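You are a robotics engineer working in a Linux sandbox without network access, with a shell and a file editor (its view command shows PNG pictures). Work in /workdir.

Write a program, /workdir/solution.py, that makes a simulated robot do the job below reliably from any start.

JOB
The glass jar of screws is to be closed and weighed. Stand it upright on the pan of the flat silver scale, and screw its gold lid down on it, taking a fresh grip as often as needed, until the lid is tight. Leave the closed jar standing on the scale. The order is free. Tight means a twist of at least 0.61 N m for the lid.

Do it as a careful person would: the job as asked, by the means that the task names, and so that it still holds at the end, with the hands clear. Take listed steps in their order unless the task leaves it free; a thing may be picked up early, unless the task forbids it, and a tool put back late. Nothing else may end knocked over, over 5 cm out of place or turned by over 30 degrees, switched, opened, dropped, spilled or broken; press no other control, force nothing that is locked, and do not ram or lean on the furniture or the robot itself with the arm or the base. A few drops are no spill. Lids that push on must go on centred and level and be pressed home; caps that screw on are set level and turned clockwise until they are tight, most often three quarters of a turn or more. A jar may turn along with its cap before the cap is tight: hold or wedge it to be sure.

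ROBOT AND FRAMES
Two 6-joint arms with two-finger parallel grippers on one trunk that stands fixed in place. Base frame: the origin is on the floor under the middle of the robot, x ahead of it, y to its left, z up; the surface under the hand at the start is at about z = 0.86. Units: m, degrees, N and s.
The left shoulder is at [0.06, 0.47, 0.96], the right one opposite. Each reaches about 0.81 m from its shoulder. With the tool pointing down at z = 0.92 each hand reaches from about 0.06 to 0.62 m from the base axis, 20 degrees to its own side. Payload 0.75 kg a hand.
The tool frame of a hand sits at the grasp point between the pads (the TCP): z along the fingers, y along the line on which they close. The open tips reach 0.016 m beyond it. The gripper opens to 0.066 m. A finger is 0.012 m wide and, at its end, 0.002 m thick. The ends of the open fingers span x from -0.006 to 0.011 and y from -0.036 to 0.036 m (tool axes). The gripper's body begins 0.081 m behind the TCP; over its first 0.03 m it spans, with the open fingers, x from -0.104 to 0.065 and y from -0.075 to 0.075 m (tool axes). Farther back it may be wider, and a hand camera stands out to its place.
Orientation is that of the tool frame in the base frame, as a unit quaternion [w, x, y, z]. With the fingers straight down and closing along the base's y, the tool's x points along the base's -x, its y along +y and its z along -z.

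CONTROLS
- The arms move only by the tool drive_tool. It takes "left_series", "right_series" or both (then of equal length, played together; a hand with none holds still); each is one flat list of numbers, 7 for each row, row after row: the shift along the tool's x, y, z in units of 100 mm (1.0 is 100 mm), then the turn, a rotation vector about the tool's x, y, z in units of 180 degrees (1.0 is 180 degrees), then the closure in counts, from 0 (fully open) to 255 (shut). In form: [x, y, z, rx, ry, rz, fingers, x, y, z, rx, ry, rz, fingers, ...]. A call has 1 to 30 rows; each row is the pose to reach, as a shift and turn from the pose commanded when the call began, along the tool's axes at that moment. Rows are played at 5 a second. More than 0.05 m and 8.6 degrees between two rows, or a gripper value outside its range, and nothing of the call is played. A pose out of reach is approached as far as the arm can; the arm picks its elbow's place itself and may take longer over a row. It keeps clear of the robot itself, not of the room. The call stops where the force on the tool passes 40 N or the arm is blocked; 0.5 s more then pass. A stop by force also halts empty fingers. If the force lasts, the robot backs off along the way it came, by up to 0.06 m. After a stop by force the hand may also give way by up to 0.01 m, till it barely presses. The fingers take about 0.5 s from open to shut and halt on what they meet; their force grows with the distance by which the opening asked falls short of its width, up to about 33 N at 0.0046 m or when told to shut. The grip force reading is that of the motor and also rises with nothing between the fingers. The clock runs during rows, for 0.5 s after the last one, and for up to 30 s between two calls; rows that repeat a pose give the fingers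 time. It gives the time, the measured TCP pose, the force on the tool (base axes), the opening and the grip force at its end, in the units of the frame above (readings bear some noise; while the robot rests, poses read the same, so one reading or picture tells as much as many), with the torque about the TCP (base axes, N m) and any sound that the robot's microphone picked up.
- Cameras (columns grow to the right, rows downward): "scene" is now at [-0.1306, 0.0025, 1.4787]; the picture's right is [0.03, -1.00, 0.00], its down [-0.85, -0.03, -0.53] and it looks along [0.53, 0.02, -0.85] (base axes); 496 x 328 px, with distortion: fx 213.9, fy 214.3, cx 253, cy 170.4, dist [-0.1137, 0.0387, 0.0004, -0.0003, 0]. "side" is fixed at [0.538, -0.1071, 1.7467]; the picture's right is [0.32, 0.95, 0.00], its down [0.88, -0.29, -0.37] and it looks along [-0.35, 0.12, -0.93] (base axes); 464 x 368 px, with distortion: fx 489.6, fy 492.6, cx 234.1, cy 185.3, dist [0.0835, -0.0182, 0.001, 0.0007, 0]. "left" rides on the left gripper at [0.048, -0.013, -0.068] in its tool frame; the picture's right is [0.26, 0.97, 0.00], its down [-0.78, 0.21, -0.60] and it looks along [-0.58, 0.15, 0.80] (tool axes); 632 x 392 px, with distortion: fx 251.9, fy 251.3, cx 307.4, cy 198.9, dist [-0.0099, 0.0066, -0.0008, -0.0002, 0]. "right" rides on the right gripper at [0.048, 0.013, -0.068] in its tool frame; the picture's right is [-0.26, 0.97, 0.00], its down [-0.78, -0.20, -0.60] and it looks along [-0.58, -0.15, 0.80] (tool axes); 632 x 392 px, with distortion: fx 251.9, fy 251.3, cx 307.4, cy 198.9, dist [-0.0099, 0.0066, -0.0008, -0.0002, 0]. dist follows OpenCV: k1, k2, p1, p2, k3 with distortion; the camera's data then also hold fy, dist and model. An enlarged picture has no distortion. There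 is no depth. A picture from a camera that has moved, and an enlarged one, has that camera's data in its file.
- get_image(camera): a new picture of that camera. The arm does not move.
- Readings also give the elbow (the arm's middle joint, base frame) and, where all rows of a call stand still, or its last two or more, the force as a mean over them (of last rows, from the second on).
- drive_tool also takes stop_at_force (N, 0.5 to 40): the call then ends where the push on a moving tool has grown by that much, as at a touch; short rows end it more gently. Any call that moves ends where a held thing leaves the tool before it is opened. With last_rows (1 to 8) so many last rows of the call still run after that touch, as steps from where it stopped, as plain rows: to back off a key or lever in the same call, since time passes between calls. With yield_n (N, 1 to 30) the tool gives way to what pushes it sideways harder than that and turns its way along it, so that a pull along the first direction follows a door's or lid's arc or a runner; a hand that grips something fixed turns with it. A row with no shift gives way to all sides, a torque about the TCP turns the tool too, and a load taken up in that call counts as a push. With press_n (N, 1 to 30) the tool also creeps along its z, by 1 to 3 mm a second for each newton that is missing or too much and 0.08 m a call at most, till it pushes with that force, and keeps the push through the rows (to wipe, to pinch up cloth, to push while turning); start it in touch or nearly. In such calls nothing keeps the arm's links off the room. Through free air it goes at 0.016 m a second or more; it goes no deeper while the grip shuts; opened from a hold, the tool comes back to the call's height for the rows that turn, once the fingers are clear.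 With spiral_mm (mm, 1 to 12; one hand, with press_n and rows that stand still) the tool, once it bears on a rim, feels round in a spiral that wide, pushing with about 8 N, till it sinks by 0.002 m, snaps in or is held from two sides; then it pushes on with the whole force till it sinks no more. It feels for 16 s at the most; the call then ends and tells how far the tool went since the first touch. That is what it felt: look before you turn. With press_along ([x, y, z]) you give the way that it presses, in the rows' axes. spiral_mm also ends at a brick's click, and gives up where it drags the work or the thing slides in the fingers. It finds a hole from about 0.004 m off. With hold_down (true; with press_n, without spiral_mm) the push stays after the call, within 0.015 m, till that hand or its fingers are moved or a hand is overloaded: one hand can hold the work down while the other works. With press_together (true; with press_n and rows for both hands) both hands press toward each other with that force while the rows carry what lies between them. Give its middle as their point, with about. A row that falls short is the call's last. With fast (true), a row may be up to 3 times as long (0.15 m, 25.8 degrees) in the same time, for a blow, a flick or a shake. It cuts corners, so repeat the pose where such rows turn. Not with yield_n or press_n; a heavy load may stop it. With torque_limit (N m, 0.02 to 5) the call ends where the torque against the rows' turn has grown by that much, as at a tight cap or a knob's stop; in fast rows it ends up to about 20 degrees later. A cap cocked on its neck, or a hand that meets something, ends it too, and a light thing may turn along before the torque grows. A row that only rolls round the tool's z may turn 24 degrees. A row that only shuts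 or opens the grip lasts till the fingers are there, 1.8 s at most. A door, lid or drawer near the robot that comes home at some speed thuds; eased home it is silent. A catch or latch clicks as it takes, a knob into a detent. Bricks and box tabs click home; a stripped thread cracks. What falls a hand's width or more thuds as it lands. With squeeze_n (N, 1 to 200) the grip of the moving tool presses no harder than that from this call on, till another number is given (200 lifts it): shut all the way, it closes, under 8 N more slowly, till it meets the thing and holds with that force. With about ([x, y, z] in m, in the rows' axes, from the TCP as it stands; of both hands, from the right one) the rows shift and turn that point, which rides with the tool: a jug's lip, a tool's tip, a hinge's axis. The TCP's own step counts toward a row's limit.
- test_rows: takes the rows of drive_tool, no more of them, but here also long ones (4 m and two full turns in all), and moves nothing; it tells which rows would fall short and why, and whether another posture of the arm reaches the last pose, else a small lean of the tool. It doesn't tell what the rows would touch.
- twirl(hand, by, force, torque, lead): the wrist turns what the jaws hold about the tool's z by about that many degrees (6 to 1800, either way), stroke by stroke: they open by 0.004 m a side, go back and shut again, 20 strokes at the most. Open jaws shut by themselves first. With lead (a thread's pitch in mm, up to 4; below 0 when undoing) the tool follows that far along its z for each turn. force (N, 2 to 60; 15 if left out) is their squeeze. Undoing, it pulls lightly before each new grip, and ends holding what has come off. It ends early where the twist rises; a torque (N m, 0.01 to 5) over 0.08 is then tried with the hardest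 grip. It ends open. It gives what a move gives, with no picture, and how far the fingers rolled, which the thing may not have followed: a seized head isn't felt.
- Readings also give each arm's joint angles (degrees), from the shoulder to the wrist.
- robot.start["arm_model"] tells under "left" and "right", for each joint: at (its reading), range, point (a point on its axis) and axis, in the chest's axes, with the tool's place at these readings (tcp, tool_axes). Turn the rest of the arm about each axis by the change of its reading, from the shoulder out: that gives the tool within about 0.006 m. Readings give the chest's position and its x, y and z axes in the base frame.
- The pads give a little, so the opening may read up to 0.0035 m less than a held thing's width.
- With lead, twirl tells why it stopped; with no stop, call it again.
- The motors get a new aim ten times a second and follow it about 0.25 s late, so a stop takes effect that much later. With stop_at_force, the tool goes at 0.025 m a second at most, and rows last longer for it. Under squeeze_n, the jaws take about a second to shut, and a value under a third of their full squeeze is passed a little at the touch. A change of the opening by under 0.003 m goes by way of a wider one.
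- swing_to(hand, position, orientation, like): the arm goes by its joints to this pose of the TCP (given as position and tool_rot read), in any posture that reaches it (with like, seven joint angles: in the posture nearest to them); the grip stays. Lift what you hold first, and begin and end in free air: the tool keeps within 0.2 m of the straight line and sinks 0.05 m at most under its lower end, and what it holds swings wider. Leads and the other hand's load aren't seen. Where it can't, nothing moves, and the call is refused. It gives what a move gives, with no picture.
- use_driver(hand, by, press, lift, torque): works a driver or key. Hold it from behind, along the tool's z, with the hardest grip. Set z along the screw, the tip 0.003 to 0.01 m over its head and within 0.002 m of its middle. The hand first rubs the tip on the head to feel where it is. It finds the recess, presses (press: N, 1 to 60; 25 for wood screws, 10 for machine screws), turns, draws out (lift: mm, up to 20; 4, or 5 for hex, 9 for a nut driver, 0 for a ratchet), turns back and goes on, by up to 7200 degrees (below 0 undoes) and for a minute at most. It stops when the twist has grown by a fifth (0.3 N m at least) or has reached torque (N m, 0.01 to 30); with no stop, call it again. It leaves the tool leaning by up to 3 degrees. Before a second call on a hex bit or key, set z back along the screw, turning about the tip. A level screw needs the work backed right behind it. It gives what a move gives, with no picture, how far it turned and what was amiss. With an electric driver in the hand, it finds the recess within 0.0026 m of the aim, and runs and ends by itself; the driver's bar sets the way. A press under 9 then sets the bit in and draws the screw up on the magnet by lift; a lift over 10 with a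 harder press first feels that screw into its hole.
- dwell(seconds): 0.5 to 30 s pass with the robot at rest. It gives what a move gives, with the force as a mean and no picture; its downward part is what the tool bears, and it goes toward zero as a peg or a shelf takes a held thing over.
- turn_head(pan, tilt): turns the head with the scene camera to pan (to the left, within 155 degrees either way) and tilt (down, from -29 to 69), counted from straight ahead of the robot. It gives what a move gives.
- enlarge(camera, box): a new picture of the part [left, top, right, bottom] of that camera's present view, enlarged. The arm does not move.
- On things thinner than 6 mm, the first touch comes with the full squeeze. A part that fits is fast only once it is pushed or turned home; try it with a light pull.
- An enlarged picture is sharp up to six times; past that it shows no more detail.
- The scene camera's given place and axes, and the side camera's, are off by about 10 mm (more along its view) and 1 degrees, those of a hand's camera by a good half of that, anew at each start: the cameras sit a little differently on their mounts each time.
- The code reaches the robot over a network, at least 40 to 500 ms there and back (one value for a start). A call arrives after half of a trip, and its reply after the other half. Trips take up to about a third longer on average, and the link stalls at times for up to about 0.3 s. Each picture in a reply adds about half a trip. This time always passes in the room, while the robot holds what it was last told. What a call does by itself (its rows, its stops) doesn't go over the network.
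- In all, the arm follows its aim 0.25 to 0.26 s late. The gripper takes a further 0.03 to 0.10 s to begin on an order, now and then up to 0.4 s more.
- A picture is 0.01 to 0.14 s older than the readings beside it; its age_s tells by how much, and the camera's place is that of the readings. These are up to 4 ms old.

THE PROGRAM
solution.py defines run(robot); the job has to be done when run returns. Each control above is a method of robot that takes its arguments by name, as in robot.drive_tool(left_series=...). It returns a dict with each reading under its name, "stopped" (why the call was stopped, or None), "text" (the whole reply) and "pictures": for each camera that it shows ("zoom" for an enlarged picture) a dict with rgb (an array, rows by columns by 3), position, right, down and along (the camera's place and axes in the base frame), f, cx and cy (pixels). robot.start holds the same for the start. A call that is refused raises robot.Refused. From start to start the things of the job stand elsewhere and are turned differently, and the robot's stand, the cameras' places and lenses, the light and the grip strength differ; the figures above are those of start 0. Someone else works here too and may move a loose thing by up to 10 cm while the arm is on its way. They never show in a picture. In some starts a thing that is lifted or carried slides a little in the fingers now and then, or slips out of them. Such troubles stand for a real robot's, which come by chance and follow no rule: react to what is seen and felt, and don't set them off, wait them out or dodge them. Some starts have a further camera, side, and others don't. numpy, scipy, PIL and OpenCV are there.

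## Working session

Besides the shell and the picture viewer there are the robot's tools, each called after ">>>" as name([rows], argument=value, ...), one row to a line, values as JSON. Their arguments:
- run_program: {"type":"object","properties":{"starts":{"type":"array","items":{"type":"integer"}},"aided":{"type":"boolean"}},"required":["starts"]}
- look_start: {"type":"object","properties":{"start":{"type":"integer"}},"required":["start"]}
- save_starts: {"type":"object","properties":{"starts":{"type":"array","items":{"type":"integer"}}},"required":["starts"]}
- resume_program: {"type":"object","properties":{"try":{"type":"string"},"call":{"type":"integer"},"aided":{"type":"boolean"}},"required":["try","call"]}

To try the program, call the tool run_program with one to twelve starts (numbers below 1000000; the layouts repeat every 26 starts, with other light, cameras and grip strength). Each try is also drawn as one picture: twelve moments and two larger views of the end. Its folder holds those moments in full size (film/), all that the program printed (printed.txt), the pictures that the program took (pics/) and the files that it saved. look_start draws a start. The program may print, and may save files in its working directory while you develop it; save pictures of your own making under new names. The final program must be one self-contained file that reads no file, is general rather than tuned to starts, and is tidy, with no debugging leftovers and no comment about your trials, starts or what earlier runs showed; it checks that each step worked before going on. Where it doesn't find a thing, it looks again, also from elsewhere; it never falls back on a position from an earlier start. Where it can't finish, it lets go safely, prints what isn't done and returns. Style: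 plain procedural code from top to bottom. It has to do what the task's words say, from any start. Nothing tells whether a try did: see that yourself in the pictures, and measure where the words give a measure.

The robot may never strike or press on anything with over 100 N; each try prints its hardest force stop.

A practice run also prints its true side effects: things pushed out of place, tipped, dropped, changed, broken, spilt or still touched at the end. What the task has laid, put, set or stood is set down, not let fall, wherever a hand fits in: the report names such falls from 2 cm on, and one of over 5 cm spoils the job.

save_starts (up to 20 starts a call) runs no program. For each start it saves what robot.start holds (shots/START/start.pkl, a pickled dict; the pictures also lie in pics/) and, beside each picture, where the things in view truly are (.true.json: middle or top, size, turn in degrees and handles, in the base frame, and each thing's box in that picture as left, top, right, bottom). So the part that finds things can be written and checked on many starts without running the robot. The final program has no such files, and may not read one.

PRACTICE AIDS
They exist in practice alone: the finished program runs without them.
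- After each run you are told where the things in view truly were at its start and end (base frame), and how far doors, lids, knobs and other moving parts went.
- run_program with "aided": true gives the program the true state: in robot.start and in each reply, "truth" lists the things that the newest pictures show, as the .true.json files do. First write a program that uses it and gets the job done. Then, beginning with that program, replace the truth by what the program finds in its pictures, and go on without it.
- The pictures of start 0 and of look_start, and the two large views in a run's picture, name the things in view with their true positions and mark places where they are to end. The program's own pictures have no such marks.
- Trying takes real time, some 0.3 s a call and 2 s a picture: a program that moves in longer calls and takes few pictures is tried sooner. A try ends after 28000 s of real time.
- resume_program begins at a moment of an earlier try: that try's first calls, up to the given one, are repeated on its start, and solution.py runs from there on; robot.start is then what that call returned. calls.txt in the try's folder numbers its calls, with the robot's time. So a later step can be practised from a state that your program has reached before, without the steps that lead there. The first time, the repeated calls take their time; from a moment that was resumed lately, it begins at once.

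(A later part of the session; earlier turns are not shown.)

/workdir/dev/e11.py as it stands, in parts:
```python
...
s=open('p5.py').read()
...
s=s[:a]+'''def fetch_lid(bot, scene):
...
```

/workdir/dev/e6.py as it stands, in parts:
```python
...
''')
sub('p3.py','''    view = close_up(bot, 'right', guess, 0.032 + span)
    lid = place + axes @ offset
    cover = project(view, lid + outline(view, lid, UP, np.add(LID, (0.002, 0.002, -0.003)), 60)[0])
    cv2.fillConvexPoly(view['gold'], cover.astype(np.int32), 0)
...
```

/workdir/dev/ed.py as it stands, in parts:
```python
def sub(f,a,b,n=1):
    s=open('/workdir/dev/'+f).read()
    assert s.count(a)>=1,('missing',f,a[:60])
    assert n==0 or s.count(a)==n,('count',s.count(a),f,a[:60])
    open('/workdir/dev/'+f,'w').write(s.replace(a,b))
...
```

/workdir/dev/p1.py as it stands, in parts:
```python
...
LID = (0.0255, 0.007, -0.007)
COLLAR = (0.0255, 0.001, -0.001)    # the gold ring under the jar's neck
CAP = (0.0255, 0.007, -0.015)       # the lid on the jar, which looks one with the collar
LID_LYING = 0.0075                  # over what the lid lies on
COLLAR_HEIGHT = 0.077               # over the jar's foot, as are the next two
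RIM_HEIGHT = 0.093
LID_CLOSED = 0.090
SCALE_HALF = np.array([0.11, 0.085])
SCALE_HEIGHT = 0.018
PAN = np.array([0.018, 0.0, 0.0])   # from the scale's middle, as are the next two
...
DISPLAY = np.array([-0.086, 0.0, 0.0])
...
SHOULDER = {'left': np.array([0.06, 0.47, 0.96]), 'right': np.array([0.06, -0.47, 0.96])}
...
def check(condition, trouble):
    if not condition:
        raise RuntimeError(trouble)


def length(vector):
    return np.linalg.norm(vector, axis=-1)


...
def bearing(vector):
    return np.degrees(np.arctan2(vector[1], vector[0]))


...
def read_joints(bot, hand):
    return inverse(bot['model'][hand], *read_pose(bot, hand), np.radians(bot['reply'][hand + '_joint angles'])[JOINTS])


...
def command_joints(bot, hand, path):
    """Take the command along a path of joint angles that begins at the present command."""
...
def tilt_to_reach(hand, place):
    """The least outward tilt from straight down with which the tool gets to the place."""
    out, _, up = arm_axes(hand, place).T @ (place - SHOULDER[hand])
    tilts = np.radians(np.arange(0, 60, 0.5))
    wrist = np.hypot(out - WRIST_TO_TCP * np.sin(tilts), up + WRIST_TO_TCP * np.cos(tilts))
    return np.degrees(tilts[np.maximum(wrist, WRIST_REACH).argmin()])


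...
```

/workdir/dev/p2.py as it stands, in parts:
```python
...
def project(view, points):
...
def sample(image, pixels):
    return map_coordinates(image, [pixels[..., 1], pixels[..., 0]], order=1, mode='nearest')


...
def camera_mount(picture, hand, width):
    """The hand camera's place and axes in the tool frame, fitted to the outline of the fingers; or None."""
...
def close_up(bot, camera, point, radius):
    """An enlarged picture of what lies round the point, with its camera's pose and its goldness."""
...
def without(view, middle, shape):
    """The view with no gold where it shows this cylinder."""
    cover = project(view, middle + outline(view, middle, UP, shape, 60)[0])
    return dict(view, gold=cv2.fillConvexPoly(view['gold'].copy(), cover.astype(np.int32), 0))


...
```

```bash
sed -n 420,1000p /workdir/solution.py
```

```text
        if len(fits) == 3:
            view = without(view, fits[0][0], np.add(shape, (0.004, 0.008, -0.008)))
        search = (fits[-1][0], shape, 0.008, 0.024) if len(fits) % 3 else (guess, shape, span, max(span, 0.008))
        middle, axis, seen = fit_gold(view, seek_gold(view, *search), shape, lean)
        fits.append((middle, axis, seen * (length(middle - guess) < 0.012 + 1.8 * span)))
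    return max(fits, key=lambda fit: fit[2])


# ---------------------------------------------------------------- finding the things

def level_grid(middle, cell):
    """A level patch of points round the middle, to see a picture as if from straight above."""
    x, y = np.mgrid[-0.25:0.25:cell, -0.27:0.27:cell]
    return middle + np.stack([x, y, np.zeros_like(x)], -1)


def round_about(plan, radius):
    """For each cell of the plan, its values on a circle of that many cells."""
    angles = np.linspace(0, 2 * np.pi, 24, endpoint=False)
    shifts = np.rint(radius * np.c_[np.cos(angles), np.sin(angles)]).astype(int)
    return np.array([np.roll(plan, shift, (0, 1)) for shift in shifts])


def peaks(score, grid, least, count):
    score, found = cv2.GaussianBlur(score, (0, 0), 1), []
    while len(found) < count and score.max() > least:
        found.append(grid[np.unravel_index(score.argmax(), score.shape)])
        score[length(grid - found[-1]) < 0.03] = 0
    return found


def rectangle(half):
    """Points along the sides of a level rectangle, and their outward normals."""
    normals = np.repeat([[1, 0, 0], [0, 1, 0], [-1, 0, 0], [0, -1, 0]], 10, 0)
    along = np.cross(UP, normals) * np.tile(np.linspace(-0.8, 0.8, 10), 4)[:, None]
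    return (normals + along) * np.r_[half, 0], normals


def find_scale(view, middle, least=0.6):
    """The middle of the scale's top and its axes, from its dark button, its display and its rim; or None."""
    shade = np.log(greyness(view) + 10)
    grid = level_grid(at_height(middle, BENCH + SCALE_HEIGHT), 0.0015)
    plan = sample(shade, project(view, grid))
    darkness = np.clip(round_about(plan, 9.5) - round_about(plan, 5), -0.5, 0.5).mean(0) / 0.5
    display, display_out = rectangle([0.012, 0.030])
    rim, rim_out = rectangle(SCALE_HALF)
    rim = rim[:, None] + rim_out[:, None] * np.arange(-0.006, 0.0061, 0.0015)[:, None]
    best, found = least, None
    for button in peaks(darkness, grid, 0.6, 6):
        for angle in range(0, 360, 2):
            axes = yawed(angle)
            centre = button - axes @ BUTTON
            outside, inside, across = (sample(shade, project(view, centre + points @ axes.T)) for points in
                                       (DISPLAY + display + 0.003 * display_out, DISPLAY + display - 0.003 * display_out, rim))
            score = (0.7 * np.clip((outside - inside) / 0.15, -1, 1).mean()
                     + 0.3 * np.clip(np.abs(np.diff(across)).max(1) / 0.08, 0, 1).mean())
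            if score > best:
                best, found = score, (centre, axes)
    return found


def off_scale(scale, points):
    """How far the points lie outside the scale's outline (below zero inside it)."""
    beyond = np.abs(((points - scale[0]) @ scale[1])[..., :2]) - SCALE_HALF
    return length(np.maximum(beyond, 0)) + np.minimum(beyond.max(-1), 0)


def find_gold(bot, camera, view, middle, scale):
    """The round gold things in the view, as (share of the outline seen, name, the place of their foot)."""
    grid = level_grid(at_height(middle, BENCH + 0.05), 0.0015)
    plan = sample(view['gold'], project(view, grid))
    roundness = np.clip(round_about(cv2.dilate(plan, np.ones((4, 4))), 16) - round_about(plan, 27) - 0.04, 0, 0.06)
    found = []
    for spot in peaks(roundness.mean(0) / 0.06, grid, 0.5, 4):
        near, options = close_up(bot, camera, spot, 0.06), []
        for name, shape, height in (('lid', LID, LID_LYING), ('open jar', COLLAR, COLLAR_HEIGHT), ('capped jar', CAP, LID_CLOSED)):
            ground = BENCH
            if scale and off_scale(scale, along_ray(near, spot, BENCH + SCALE_HEIGHT + height)) < 0:
                ground += SCALE_HEIGHT
            guess = seek_gold(near, along_ray(near, spot, ground + height), shape, 0.014, 0.008)
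            place, _, seen = fit_gold(near, guess, shape, 0.003)
            if abs(place[2] - ground - height) < 0.038:
                options.append((seen, name, at_height(along_ray(near, place, ground + height), ground)))
        found += sorted(options, key=lambda option: option[0] - 0.2 * (option[1] == 'open jar'))[-1:]
    return [option for option in found if option[0] > 0.55]


def bare_bench(view, middle, foot):
    """Points on the bench, and how far each is from its edge and from all but the thing that stands at foot."""
    cell = 0.005
    grid = level_grid(at_height(middle, BENCH), cell)
    pixels = project(view, grid)
    plan = np.log(sample(cv2.medianBlur(view['rgb'], 5).mean(2), pixels) + 10)
    bare = (cv2.morphologyEx(plan, cv2.MORPH_GRADIENT, np.ones((2, 2))) < 0.15) & (plan > np.median(plan) - 0.6)
    bare &= ((pixels > 0) & (pixels < view['rgb'].shape[1::-1])).all(-1)
    for hidden in np.linspace(foot, along_ray(view, foot + UP * COLLAR_HEIGHT, foot[2]), 8):
        bare |= length((grid - hidden)[..., :2]) < 0.04
    parts = cv2.connectedComponents(bare.astype(np.uint8), connectivity=4)[1]
    bench = np.pad(parts == np.bincount(parts[bare]).argmax(), 1).astype(np.uint8)
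    room = cv2.distanceTransform(bench, cv2.DIST_L2, 5)[1:-1, 1:-1] * cell
    return grid.reshape(-1, 3), room.ravel()


def viewpoints(bot):
    """Bring the cameras to bear one after another; yields a camera and the patch of bench to look at."""
    patches = [np.array([x, y, BENCH + 0.03]) for x, y in ((0.39, 0.12), (0.39, -0.14), (0.39, -0.33), (0.58, -0.1))]
    for pan, tilt in ((0, 50), (-15, 42)):
        bot['reply'] = bot['robot'].turn_head(pan=pan, tilt=tilt)
        bot['pictures']['scene'] = bot['robot'].get_image(camera='scene')['pictures']['scene']
        yield from (('scene', patch) for patch in patches)
    if 'side' in bot['pictures']:
        yield from (('side', patch) for patch in patches)
    for angle in (20, 55):
        bot['stance']['right'] = (0, 0)
        move(bot, 'right', from_shoulder('right', angle, 0.3, BENCH + 0.27))
        yield 'right', from_shoulder('right', angle, 0.5, BENCH + 0.03)


def survey(bot):
    """Find the scale, the jar and the lid, looking from more and more places until all are seen."""
    scene = {'scale': None, 'jar': None, 'lid': None, 'capped': False, 'reach': bot['reach']}
    surest = {'jar': 0, 'lid': 0}
    for camera, patch in viewpoints(bot):
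        view = close_up(bot, camera, patch, 0.18)
        scene['scale'] = scene['scale'] or find_scale(view, patch)
        for seen, name, foot in find_gold(bot, camera, view, patch, scene['scale']):
            thing = name.split()[-1]
            if seen > surest[thing] - 0.05:
                surest[thing], scene[thing] = seen, foot
                scene['room', thing] = bare_bench(view, patch, foot)
                if thing == 'jar':
                    scene['capped'] = name == 'capped jar'
        if patch[1] < 0 and scene['scale'] and surest['jar'] > 0.75 and (scene['capped'] or surest['lid'] > 0.75):
            break
    check(scene['scale'], 'the scale is not to be seen')
    check(surest['jar'], 'the jar is not to be seen standing')
    check(scene['capped'] or surest['lid'], 'the lid is not to be seen')
    return scene


def look(bot, hand, guess, shape, span, level=False, least=0.45):
    """The middle of an upright thing near the hand. With level, its axis also tells how the hand leans."""
    view = close_up(bot, hand, guess, 0.032 + span)
    middle, axis, seen = find_outline(view, guess, shape, span, 0.1 if shape == COLLAR or hand == 'left' else 0.004)
    check(seen > least, f'the {hand} hand does not find the {"lid" if shape == LID else "jar"} where it was')
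    if level and seen > 0.7 and slope(axis) < 17:
        place, arm = pose(bot, hand)[0], arm_axes(hand, middle)
        righting = turn(np.cross(axis, UP))
        bot['lean'][hand] = arm.T @ righting @ arm @ bot['lean'][hand]
        middle = place + righting @ (middle - place)
    return middle


def check_in_place(bot, hand, expected, found):
    """A thing that the hand finds well off its surveyed place counts as moved, until a new survey bears it out."""
    off, doubted = found - expected, bot['doubted'][hand]
    if min(length(off[:2]), length((off - doubted)[:2]) + 0.01) > 0.033:
        bot['doubted'][hand] = off
        check(False, f'the {hand} hand finds things {100 * length(off):.0f} cm from where they were seen')


def look_at_held_lid(bot, offset):
    """The middle of the lid between the right fingers (in tool axes), and its axis."""
    place, axes = pose(bot, 'right')
    view = close_up(bot, 'right', place + axes @ offset, 0.04)
    guess = seek_gold(view, place + axes @ offset, LID, 0.008, 0.008)
    middle, axis, seen = fit_gold(view, guess, LID, 0.1)
    check(seen > 0.4 and opening(bot, 'right') > 0.04, 'the lid has left the hand')
    return axes.T @ (middle - place), axis


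def look_past_lid(bot, guess, offset, span):
    """The middle of the collar, whose height is known, from the part that the held lid leaves in view."""
    place, axes = pose(bot, 'right')
    view = without(close_up(bot, 'right', guess, 0.032 + span), place + axes @ offset, np.add(LID, (0.002, 0.002, -0.003)))
    middle = along_ray(view, seek_gold(view, guess, COLLAR, span, 0), guess[2])
    middle, _, seen = fit_gold(view, middle, COLLAR, 0.002, 0.0002)
    check(seen > 0.25, 'the right hand does not find the jar where it was')
    return at_height(middle, guess[2])


# ---------------------------------------------------------------- where to work

def camera_margin(scale, points):
    """How far the low camera of the left hand keeps from the scale while that hand holds a jar at the points."""
    return off_scale(scale, points - 0.105 * unit((points - SHOULDER['left']) * [1, 1, 0])) - 0.03


def working_margin(scene, thing, points):
    """By how much the points suit as the place of the jar or of the lid: in reach and with room for the hands."""
    left, right = (length((points - SHOULDER[hand])[..., :2]) for hand in ('left', 'right'))
    if thing == 'lid':
        return np.min([0.57 - right, right - 0.22, length((points - scene['jar'])[..., :2]) - 0.055], 0)
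    margins = [0.52 - right, right - 0.25, scene['reach'] - left, left - 0.5, camera_margin(scene['scale'], points)]
    if not scene['capped']:
        margins.append(length((points - scene['lid'])[..., :2]) - 0.065)
    return np.min(margins, 0)


def choose_place(scene, thing):
    """The bare place on the bench that suits the thing, not far from where it is."""
    points, room = scene['room', thing]
    margin = np.min([working_margin(scene, thing, points), room - 0.025, off_scale(scene['scale'], points) - 0.04], 0)
    best = (np.minimum(margin, 0.04) - 0.03 * length(points - scene[thing])).argmax()
    check(margin[best] > 0.008, f'there is no free place for the {thing}')
    return points[best]


# ---------------------------------------------------------------- handling

def rest_place(hand):
    return from_shoulder(hand, -20, 0.4, BENCH + 0.17) if hand == 'left' else from_shoulder(hand, 5, 0.25, BENCH + 0.24)


def set_down(bot, hand, target):
    """Lower what the hand holds until it bears, which should be with the tool at about the target."""
    bot['put down at'][hand], stalls = None, 0
    if hand == 'right':
        move(bot, hand, at_height(target, min(pose(bot, hand)[0][2], target[2] + 0.012)), 0.012)
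    for _ in range(20):
        before = pose(bot, hand)[0][2]
        if stalls == 2 or before < target[2] - 0.025:
            break
        move(bot, hand, at_height(target, before - 0.005), 0.002)
        stalls = stalls + 1 if before - pose(bot, hand)[0][2] < 0.002 else 0


def withdraw(bot, hand):
    """Put down whatever the hand has lifted, let go, and go to its resting place."""
    spot, place = bot['put down at'][hand], pose(bot, hand)[0]
    if spot is not None and opening(bot, hand) > 0.03:
        if length((spot - place)[:2]) > 0.01:
            settle(bot, hand, place + 0.012 * UP, 0.004)
            move(bot, hand, at_height(spot, place[2] + 0.012), 0.02)
        set_down(bot, hand, spot)
    bot['put down at'][hand] = None
    if bot['closure'][hand] != OPEN and opening(bot, hand) > 0.001:
        relax(bot, hand)
        set_fingers(bot, hand, OPEN)
    if length(pose(bot, hand)[0] - rest_place(hand)) > 0.03:
        go_to_rest(bot, hand)
    if bot['closure'][hand] != OPEN:
        set_fingers(bot, hand, OPEN)


def go_to_rest(bot, hand):
    place = pose(bot, hand)[0]
    if hand == 'left':
        back = -arm_axes(hand, place)[:, 0]
        move(bot, hand, place + 0.03 * back + 0.035 * UP, 0.008)
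        move(bot, hand, at_height(place + 0.09 * back, place[2] + 0.05))
        move(bot, hand, from_shoulder(hand, bearing(-back), 0.38, TRAVEL))
        bot['stance'][hand] = (SIDE_TILT, 0)
    else:
        if place[2] < TRAVEL:
            move(bot, hand, place + 0.025 * UP, 0.008)
            move(bot, hand, at_height(place, TRAVEL + 0.02))
        move(bot, hand, from_shoulder(hand, bearing(place - SHOULDER[hand]) - 10, 0.28, TRAVEL + 0.05))
        bot['stance'][hand] = (0, 0)
    move(bot, hand, rest_place(hand))


def withdraw_both(bot):
    """The right hand leaves first, unless it needs the left out of the way to put the lid back."""
    laden = bot['put down at']['right'] is not None
    if laden and bot['closure']['left'] != OPEN and pose(bot, 'right')[0][2] < TRAVEL:
        move(bot, 'right', at_height(pose(bot, 'right')[0], TRAVEL + 0.01), 0.008)
    for hand in ('left', 'right') if laden else ('right', 'left'):
        withdraw(bot, hand)


def take_from_above(bot, middle, shape, spin, tilt=0):
    """Grip the lid, or the jar's neck, with the right hand."""
    bot['stance']['right'] = (tilt, spin)
    move(bot, 'right', at_height(middle, max(TRAVEL, middle[2] + 0.08)))
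    expected, middle = middle, look(bot, 'right', middle, shape, 0.05)
    check(abs(middle[2] - expected[2]) < 0.035, 'something else stands where the right hand was to grip')
    check_in_place(bot, 'right', expected, middle)
    for gap, span in ((0.05, 0.015), (0.02, 0.008), (0, 0.006), (0, 0)):
        pads = pose(bot, 'right')[1] @ PADS
        target = middle - pads + UP * (gap + (0.009 if shape == COLLAR else 0))
        if length(target - pose(bot, 'right')[0]) > 0.001:
            settle(bot, 'right', target, 0.001 + gap / 12)
        if span:
            middle = look(bot, 'right', middle, shape, span, level=shape == COLLAR and gap > 0)
    width = set_fingers(bot, 'right', SHUT)
    check(0.038 < width < 0.054, 'the right hand closed on nothing that fits')
    bot['put down at']['right'] = pose(bot, 'right')[0]


def bring_nearer(bot, scene, thing):
    """Move the jar or the lid, low over the bench, to where the hands can work with it."""
    foot, goal = scene[thing], choose_place(scene, thing)
    shape, height = (LID, LID_LYING) if thing == 'lid' else (CAP, LID_CLOSED) if scene['capped'] else (COLLAR, COLLAR_HEIGHT)
    way = np.linspace(foot, goal, 20)
    other = scene['jar' if thing == 'lid' else 'lid']
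    lift = 0.016 if off_scale(scene['scale'], way).min() > 0.045 else 0.036
    if not scene['capped'] and length((way - other)[:, :2]).min() < (0.075 if thing == 'jar' else 0.14):
        lift = 0.036 if thing == 'jar' else 0.115
    tilt = tilt_to_reach('right', foot + UP * (height + 0.04) + 0.015 * arm_axes('right', foot)[:, 0])
    take_from_above(bot, foot + UP * height, shape, 0, tilt)
    start = pose(bot, 'right')[0]
    settle(bot, 'right', start + UP * lift, 0.004)
    move(bot, 'right', at_height(start + goal - foot, start[2] + lift), 0.015)
    set_down(bot, 'right', start + goal - foot)


def hold_jar(bot, foot, capped, grip_height=HOLD_HEIGHT):
    """Grip the jar from the side with the left hand, coming down past its narrower top."""
    shape, height = (CAP, LID_CLOSED) if capped else (COLLAR, COLLAR_HEIGHT)
    top = foot + UP * height
    move(bot, 'left', from_shoulder('left', bearing(top - SHOULDER['left']), 0.35, TRAVEL + 0.01))
    for roll, back, over_foot, span in SIDE_APPROACH:
        bot['stance']['left'] = (SIDE_TILT, roll)
        target = top - arm_axes('left', top)[:, 0] * back + UP * (max(over_foot, grip_height) - height)
        settle(bot, 'left', target, 0.0015 + back / 20, 0.008 + back / 5)
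        if span:
            top = look(bot, 'left', top, shape, span, level=span < 0.05, least=0.65 if roll else 0.45)
        if roll:
            check_in_place(bot, 'left', foot + UP * height, top)
        if back < 0.05 and length((top - SHOULDER['left'])[:2]) > SIDE_REACH:
            bot['reach'] = min(bot['reach'], length((foot - SHOULDER['left'])[:2]) - 0.02)
            check(False, 'the jar is too far for the left hand')
    width = set_fingers(bot, 'left', SHUT)
    check((0.052 if grip_height < COLLAR_HEIGHT else 0.043) < width < 0.063, 'the left hand did not get hold of the jar')
    relax(bot, 'left', 0.5)


# ---------------------------------------------------------------- the job

def stroke_spin(jar):
    """The right wrist's spin at which a quarter turn begins that keeps the two grippers apart."""
    facing = bearing(jar - SHOULDER['right']) - bearing(jar - SHOULDER['left'])
    return min(facing - 45, 75)


def find_top(bot, scene):
    """Look at the jar from above with the empty right hand, which also shows how that hand leans."""
    shape, height = (CAP, LID_CLOSED) if scene['capped'] else (COLLAR, COLLAR_HEIGHT)
    bot['stance']['right'] = (0, stroke_spin(scene['jar']))
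    move(bot, 'right', scene['jar'] + UP * (RIM_HEIGHT + 0.07))
    top = look(bot, 'right', scene['jar'] + UP * height, shape, 0.05)
    check_in_place(bot, 'right', scene['jar'] + UP * height, top)
    for span in (0.015, 0.008):
        settle(bot, 'right', top + UP * (RIM_HEIGHT - height + 0.025), 0.002)
        top = look(bot, 'right', top, shape, span, level=not scene['capped'])
    move(bot, 'right', scene['jar'] + UP * (RIM_HEIGHT + 0.07))
    return top


def fetch_lid(bot, scene):
    """Pick the lid up, with the gripper's body turned away from a jar close by, and wait with it beyond the jar."""
    jar, lid = scene['jar'], scene['lid']
    spin = stroke_spin(jar)
    if length(jar - lid) < 0.13:
        spin = (bearing(lid - SHOULDER['right']) - bearing(jar - lid) + 180) % 360 - 180
    take_from_above(bot, lid + UP * LID_LYING, LID, np.clip(spin, -150, 150))
    move(bot, 'right', at_height(pose(bot, 'right')[0], TRAVEL + 0.01), 0.02)
    bot['stance']['right'] = (0, stroke_spin(jar))
    move(bot, 'right', at_height(jar - 0.14 * arm_axes('right', jar)[:, 1], TRAVEL + 0.01), 0.025)
    check(opening(bot, 'right') > 0.04, 'the lid has left the hand')


def put_lid_on(bot, collar):
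    """Set the held lid level on the neck over the collar and press it down. Returns the lid's middle."""
    aside = 0.026 * (arm_axes('right', collar) @ yawed(-stroke_spin(collar)))[:, 0]
    move(bot, 'right', at_height(pose(bot, 'right')[0], collar[2] + 0.12))
    settle(bot, 'right', collar + aside + UP * 0.12, 0.004, 0.025)
    offset, _ = look_at_held_lid(bot, PADS)
    collar = look_past_lid(bot, collar, offset, 0.045)
    settle(bot, 'right', collar + 0.8 * aside + UP * (0.035 + offset[2]), 0.002)
    offset, axis = look_at_held_lid(bot, offset)
    check(slope(axis) < 8, 'the lid hangs askew in the fingers')
    collar = look_past_lid(bot, collar, offset, 0.01)
    on_rim = RIM_HEIGHT - COLLAR_HEIGHT + LID_LYING
    for gap in (0.009, 0.003):
        settle(bot, 'right', collar + UP * (on_rim + gap) - pose(bot, 'right')[1] @ offset, 0.0008)
    for options in ({'press_n': 4}, {'press_n': 8, 'spiral_mm': 5}):
        drive(bot, 'right', np.zeros((12, 6)), **options)
        place, axes = pose(bot, 'right')
        lid = look(bot, 'right', place + axes @ offset, CAP, 0.006, least=0.25)
        if lid[2] - collar[2] < on_rim - 0.005:
            break
    check(0.007 < lid[2] - collar[2] < on_rim - 0.003, 'the lid does not sit on the neck')
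    bot['put down at']['right'] = None
    relax(bot, 'right')
    return lid


def wrist_spin(bot):
    return bot['reply']['right_joint angles'][-1]


def twist(bot):
    return bot['reply']['right_ft_torque'][2]


def grip_lid_afresh(bot, lid, spin):
    """Let go of the lid on the jar, turn the wrist back to the spin, and close on the lid's middle again."""
    if bot['closure']['right'] != OPEN:
        relax(bot, 'right')
        set_fingers(bot, 'right', OPEN)
    bot['stance']['right'] = (0, spin)
    move(bot, 'right', lid + UP * PADS[2], 0.012)
    lid = look(bot, 'right', lid, CAP, 0.008)
    settle(bot, 'right', lid - pose(bot, 'right')[1] @ PADS, 0.0008)
    check(0.045 < set_fingers(bot, 'right', SHUT) < 0.054, 'the right hand did not get hold of the lid')
    return lid


def screw_down(bot, lid):
    """Turn the gripped lid clockwise, a quarter turn per grip, until the twist says that it is tight."""
    first = stroke_spin(lid)
    bears, most = False, 0
    for _ in range(14):
        enough = TWIST_ENOUGH if bears else TWIST_WANTED
        if not bears:
            angles = np.linspace(0, first + 90 - wrist_spin(bot), 16)[1:]
            drive(bot, 'right', np.outer(np.radians(angles), np.r_[0, 0, 0, UP]), press_n=3, torque_limit=0.25)
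            bears = bool(bot['reply']['stopped']) or twist(bot) > 0.3
        while bears and wrist_spin(bot) < first + 88 and most < TWIST_WANTED:
            before = wrist_spin(bot)
            drive(bot, 'right', np.tile(np.r_[0, 0, 0, UP * np.radians(4)], (3, 1)))
            if opening(bot, 'right') < 0.044 or wrist_spin(bot) < before + 0.2:
                break
            most = max(most, twist(bot))
        check(opening(bot, 'left') > 0.05, 'the jar has left the hand')
        if most >= enough:
            print(f'The lid is tight: the wrist read {most:.2f} N m.')
            return
        lid = grip_lid_afresh(bot, lid, first)
    check(False, 'the lid turns without getting tight')


def close_jar(bot, scene):
    """Hold the jar, set the lid on it unless it is there already, and screw it tight."""
    if scene['capped']:
        hold_jar(bot, scene['jar'], True)
        lid = find_top(bot, scene)
        lid = grip_lid_afresh(bot, lid, stroke_spin(lid))
    else:
        collar = find_top(bot, scene)
        fetch_lid(bot, scene)
        hold_jar(bot, scene['jar'], False)
        lid = put_lid_on(bot, collar)
    screw_down(bot, lid)


def pan_middle(scale):
    return scale[0] + scale[1] @ PAN


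def way_to_pan(scale, jar):
    """Stops that lead to the pan over the side of the scale, away from its button.

    They lie so close that the fingers are still round a jar that slips on the way from one to the next.
    """
    corners = [jar, pan_middle(scale)]
    if off_scale(scale, jar) > 0:
        sideways = scale[1][:, 1]
        corners.insert(1, corners[1] + sideways * np.clip((jar - corners[1]) @ sideways, -0.115, 0.115))
    return [jar] + [place for start, end in zip(corners, corners[1:])
                    for place in np.linspace(start, end, 2 + int(length(end - start) / 0.016))[1:]]


def face_of_held_jar(bot):
    """The level edges on the near side of the jar in the left hand, unrolled with a row for each millimetre."""
    place = pose(bot, 'left')[0]
    view = close_up(bot, 'left', place, 0.08)
    heights, angles = np.mgrid[-0.034:0.022:0.0005, -0.6:0.6:0.02]
    face = np.stack([-0.004 - 0.028 * np.cos(angles), 0.028 * np.sin(angles), heights], -1) @ SIDE_AXES
    shade = np.log(sample(greyness(view), project(view, place + face @ pose(bot, 'left')[1].T)) + 10)
    return np.clip(np.diff(cv2.GaussianBlur(shade, (0, 0), 2)[::2, ::2], axis=0), -0.1, 0.1)


def slide_in_grip(bot, grip):
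    """How far the jar has slid down in the fingers. More than a little is trouble, as is a narrower grip."""
    match = cv2.matchTemplate(face_of_held_jar(bot), grip['face'][16:-4, 4:-4], cv2.TM_CCOEFF_NORMED).max(1)
    slide = (16 - match.argmax()) * 0.001
    check(opening(bot, 'left') > grip['width'] - 0.003 and match.max() > 0.4 and slide < 0.0055, 'the jar has slipped')
    return max(slide, 0)


def carry(bot, grip, scale, foot):
    """Bring the held jar to hang low over the foot; near the scale, as high as it has to hang over that."""
    outside = off_scale(scale, foot)
    standing = at_height(foot, BENCH + SCALE_HEIGHT * (outside < 0)) + grip['foot to tool']
    rise = 0.013 + SCALE_HEIGHT * (0 <= outside and min(outside - 0.04, camera_margin(scale, foot)) < 0.025)
    if abs(outside) > 0.038:
        bot['put down at']['left'] = standing
    for _ in range(5):
        move(bot, 'left', standing + UP * (rise + grip['slide']), 0.012)
        grip['slide'] = slide_in_grip(bot, grip)
        if pose(bot, 'left')[0][2] > standing[2] + rise + grip['slide'] - 0.003:
            return
    check(False, 'the jar does not come up')


def find_scale_again(bot, scale):
    """The scale where it is now. While the arm hides its display, it counts as unmoved."""
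    found = find_scale(close_up(bot, 'scene', scale[0], 0.2), scale[0], least=0.7)
    return found if found and length(found[0] - scale[0]) < 0.13 and found[1][:, 0] @ scale[1][:, 0] > 0.85 else scale


def stand_on_scale(bot, scene):
    """Carry the closed jar to the pan in short legs and set it down there."""
    foot, scale = scene['jar'], scene['scale']
    by_body = foot[2] > BENCH or camera_margin(scale, foot) > 0
    hold_jar(bot, foot, True, CARRY_HEIGHT if by_body else LID_CLOSED)
    place = bot['put down at']['left'] = pose(bot, 'left')[0]
    grip = {'foot to tool': place - foot, 'width': opening(bot, 'left'), 'face': face_of_held_jar(bot), 'slide': 0}
    for _ in range(4):
        scale = find_scale_again(bot, scale)
        if length((foot - pan_middle(scale))[:2]) < 0.02:
            break
        for foot in way_to_pan(scale, foot):
            carry(bot, grip, scale, foot)
    set_down(bot, 'left', bot['put down at']['left'])


def first_state(robot):
    """What the program keeps track of about the robot."""
    start = robot.start
    return {'robot': robot, 'reply': start, 'model': start['arm_model'], 'pictures': dict(start['pictures']),
            'cast': {camera: colour_cast(picture) for camera, picture in start['pictures'].items()},
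            'mount': {hand: camera_mount(start['pictures'][hand], hand, start[hand + '_gripper_width']) for hand in SHOULDER},
            'stance': {'left': (SIDE_TILT, 0), 'right': (0, 0)}, 'closure': dict.fromkeys(SHOULDER, OPEN),
            'lean': dict.fromkeys(SHOULDER, np.eye(3)), 'command': dict.fromkeys(SHOULDER),
            'put down at': dict.fromkeys(SHOULDER), 'doubted': dict.fromkeys(SHOULDER, np.zeros(3)),
            'reach': SIDE_REACH - 0.02}


def get_ready(bot):
    """Take the arms out of the view, the left with its wrist bent for gripping from the side."""
    robot, place = bot['robot'], rest_place('left')
    axes = arm_axes('left', place) @ SIDE_AXES
    move(bot, 'right', rest_place('right'))
    bot['reply'] = robot.swing_to(hand='left', position=place.tolist(), like=[20, -15, 0, 147, 0, -30, 0],
                                  orientation=np.roll(Rotation.from_matrix(axes).as_quat(), 1).tolist())
    check(not bot['reply']['stopped'], 'the left arm does not get to its resting place')
    for hand in SHOULDER:
        if not bot['mount'][hand]:
            bot['mount'][hand] = camera_mount(robot.get_image(camera=hand)['pictures'][hand], hand, opening(bot, hand))
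        check(bot['mount'][hand], f'the {hand} camera does not show its fingers')


def run(robot):
    """Clear the hands, look, and do the next stage of the job, until it is seen to be done."""
    bot = first_state(robot)
    ready, tight, patience = False, False, 45
    while patience > -8:        # what is left below zero only serves to let go
        patience -= 1
        try:
            if not ready:
                get_ready(bot)
                ready = True
            withdraw_both(bot)
            if patience < 0:
                break
            scene = survey(bot)
            tight = tight and scene['capped']
            jar, scale = scene['jar'], scene['scale']
            if tight and length((jar - pan_middle(scale))[:2]) < 0.03:
                print('The closed jar stands on the scale.')
                return
            if tight and length((jar - SHOULDER['left'])[:2]) < bot['reach'] + 0.012:
                stand_on_scale(bot, scene)
            elif working_margin(scene, 'jar', jar) < 0.005:
                bring_nearer(bot, scene, 'jar')
            elif not scene['capped'] and working_margin(scene, 'lid', scene['lid']) < 0:
                bring_nearer(bot, scene, 'lid')
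            else:
                close_jar(bot, scene)
                tight = True
        except (RuntimeError, ValueError, robot.Refused) as trouble:
            patience -= 2
            print('Trouble:', trouble)
    print('Not done: the jar is not on the scale' + ('.' if tight else ' and its lid is not tight.'))
```

```bash
cd /workdir/dev && awk 'length>120 {print FILENAME": "FNR": "$0}' p1.py p2.py p3.py p4.py p5.py | grep -v "#D"; cat ed.py; cat mk.py
```

```text
p1.py: 192:     command_joints(bot, hand, list(np.linspace(command, read_joints(bot, hand) + np.radians([0, bear_down, 0, 0, 0, 0]), 3)))
p1.py: 211:     end = np.r_[bearing(offsets[1]), length(offsets[1][:2]), target[2], -max(tilt, tilt_to_reach(hand, target)), 0, -spin]
p2.py: 60:         values = values - np.linalg.solve(weighted @ jacobian + np.diag(spreads ** -2), weighted @ misses + values / spreads ** 2)
p3.py: 46:                                        (DISPLAY + display + 0.003 * display_out, DISPLAY + display - 0.003 * display_out, rim))
p3.py: 69:         for name, shape, height in (('lid', LID, LID_LYING), ('open jar', COLLAR, COLLAR_HEIGHT), ('capped jar', CAP, LID_CLOSED)):
p3.py: 175:     view = without(close_up(bot, 'right', guess, 0.032 + span), place + axes @ offset, np.add(LID, (0.002, 0.002, -0.003)))
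p4.py: 116:     shape, height = (LID, LID_LYING) if thing == 'lid' else (CAP, LID_CLOSED) if scene['capped'] else (COLLAR, COLLAR_HEIGHT)
p4.py: 148:     check((0.052 if grip_height < COLLAR_HEIGHT else 0.043) < width < 0.063, 'the left hand did not get hold of the jar')
p5.py: 205:             'mount': {hand: camera_mount(start['pictures'][hand], hand, start[hand + '_gripper_width']) for hand in SHOULDER},
def sub(f,a,b,n=1):
    s=open('/workdir/dev/'+f).read()
    assert s.count(a)>=1,('missing',f,a[:60])
    assert n==0 or s.count(a)==n,('count',s.count(a),f,a[:60])
    open('/workdir/dev/'+f,'w').write(s.replace(a,b))
def fn(f,name,new):
    import re
    s=open('/workdir/dev/'+f).read(); i=s.index('\ndef %s('%name)+1; j=s.find('\n\n\n',i)
    j=len(s.rstrip('\n')) if j<0 else j
    open('/workdir/dev/'+f,'w').write(s[:i]+new.strip('\n')+s[j:] if new.strip() else s[:i]+s[j+3:])
import sys,glob
src=''.join(open(f).read() for f in sorted(glob.glob('/workdir/dev/p[0-9].py')))
dev="import sys; sys.path.insert(0,'/workdir/dev')\nfrom dbgkit import say,tr,dbg,keep,wrap,extra,rec\n"+src
open('/workdir/dev/sol.py','w').write(dev)
if sys.argv[1:]==['final']:
    open('/workdir/solution.py','w').write(''.join(l for l in src.splitlines(True) if not l.rstrip().endswith('#D')))
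elif sys.argv[1:]==['dev']:
    open('/workdir/solution.py','w').write(dev+"\nrun=wrap(run)\n")
```

```bash
cd /workdir/dev && mkdir -p bak_pre_final && cp p?.py bak_pre_final/ && cat > /tmp/e.py <<'EOF'
import sys; sys.path.insert(0,'/workdir/dev')
from ed import sub
sub('p1.py',"""    command_joints(bot, hand, list(np.linspace(command, read_joints(bot, hand) + np.radians([0, bear_down, 0, 0, 0, 0]), 3)))
""","""    slack = read_joints(bot, hand) + np.radians([0, bear_down, 0, 0, 0, 0])
    command_joints(bot, hand, list(np.linspace(command, slack, 3)))
""")
sub('p1.py',"""    end = np.r_[bearing(offsets[1]), length(offsets[1][:2]), target[2], -max(tilt, tilt_to_reach(hand, target)), 0, -spin]
""","""    tilt = max(tilt, tilt_to_reach(hand, target))
    end = np.r_[bearing(offsets[1]), length(offsets[1][:2]), target[2], -tilt, 0, -spin]
""")
sub('p2.py',"""        values = values - np.linalg.solve(weighted @ jacobian + np.diag(spreads ** -2), weighted @ misses + values / spreads ** 2)
""","""        stiffness = weighted @ jacobian + np.diag(spreads ** -2)
        values = values - np.linalg.solve(stiffness, weighted @ misses + values / spreads ** 2)
""")
sub('p3.py',"""            outside, inside, across = (sample(shade, project(view, centre + points @ axes.T)) for points in
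                                       (DISPLAY + display + 0.003 * display_out, DISPLAY + display - 0.003 * display_out, rim))
""","""            outside, inside, across = (sample(shade, project(view, centre + points @ axes.T)) for points in probes)
""")
sub('p3.py',"""    best, found = least, None
""","""    probes = DISPLAY + display + 0.003 * display_out, DISPLAY + display - 0.003 * display_out, rim
    best, found = least, None
""")
sub('p3.py',"""        for name, shape, height in (('lid', LID, LID_LYING), ('open jar', COLLAR, COLLAR_HEIGHT), ('capped jar', CAP, LID_CLOSED)):
""","""        for name, (shape, height) in GOLD.items():
""")
sub('p1.py',"""LID_CLOSED = 0.090
""","""LID_CLOSED = 0.090
GOLD = {'lid': (LID, LID_LYING), 'open jar': (COLLAR, COLLAR_HEIGHT), 'capped jar': (CAP, LID_CLOSED)}
""")
sub('p3.py',"""    view = without(close_up(bot, 'right', guess, 0.032 + span), place + axes @ offset, np.add(LID, (0.002, 0.002, -0.003)))
""","""    view = close_up(bot, 'right', guess, 0.032 + span)
    view = without(view, place + axes @ offset, np.add(LID, (0.002, 0.002, -0.003)))
""")
sub('p4.py',"""    shape, height = (LID, LID_LYING) if thing == 'lid' else (CAP, LID_CLOSED) if scene['capped'] else (COLLAR, COLLAR_HEIGHT)
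""","""    shape, height = GOLD['lid' if thing == 'lid' else 'capped jar' if scene['capped'] else 'open jar']
""")
sub('p4.py',"""    shape, height = (CAP, LID_CLOSED) if capped else (COLLAR, COLLAR_HEIGHT)
""","""    shape, height = GOLD['capped jar' if capped else 'open jar']
""")
sub('p5.py',"""    shape, height = (CAP, LID_CLOSED) if scene['capped'] else (COLLAR, COLLAR_HEIGHT)
""","""    shape, height = GOLD['capped jar' if scene['capped'] else 'open jar']
""")
sub('p4.py',"""    check((0.052 if grip_height < COLLAR_HEIGHT else 0.043) < width < 0.063, 'the left hand did not get hold of the jar')
""","""    narrowest = 0.052 if grip_height < COLLAR_HEIGHT else 0.043
    check(narrowest < width < 0.063, 'the left hand did not get hold of the jar')
""")
sub('p5.py',"""            'mount': {hand: camera_mount(start['pictures'][hand], hand, start[hand + '_gripper_width']) for hand in SHOULDER},
""","""            'mount': {hand: camera_mount(start['pictures'][hand], hand, start[hand + '_gripper_width'])
                      for hand in SHOULDER},
""")
EOF
python3 /tmp/e.py && python3 mk.py final && awk 'length>120' /workdir/solution.py | wc -l && python3 - <<'EOF'
import ast,builtins,symtable
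src=open('/workdir/solution.py').read()
t=ast.parse(src)
ns={}; exec(src,ns)
st=symtable.symtable(src,'s','exec')
used=set()
def walk(s):
    for y in s.get_symbols():
        if y.is_global() and y.is_referenced():
            used.add(y.get_name())
            if y.get_name() not in ns and not hasattr(builtins,y.get_name()): print('undefined',s.get_name(),y.get_name())
        if s.get_type()=='function' and y.is_local() and not y.is_referenced() and y.get_name()!='_':
            if not any(y.get_name() in [z.get_name() for z in c.get_symbols()] for c in s.get_children()): print('unused',s.get_name(),y.get_name())
    for c in s.get_children(): walk(c)
walk(st)
print('unused globals',[k for k in ns if k not in used and not k.startswith('__')])
EOF
md5sum /workdir/solution.py; cp /workdir/solution.py /workdir/dev/final_v1.py
```

```text
0
unused command_joints start
unused command_joints start_axes
unused round_about plan
unused genexpr .0
unused genexpr .0
unused genexpr .0
unused genexpr .0
unused globals ['run']
67f24eedee5e3f2634534e0f358ff039  /workdir/solution.py
```

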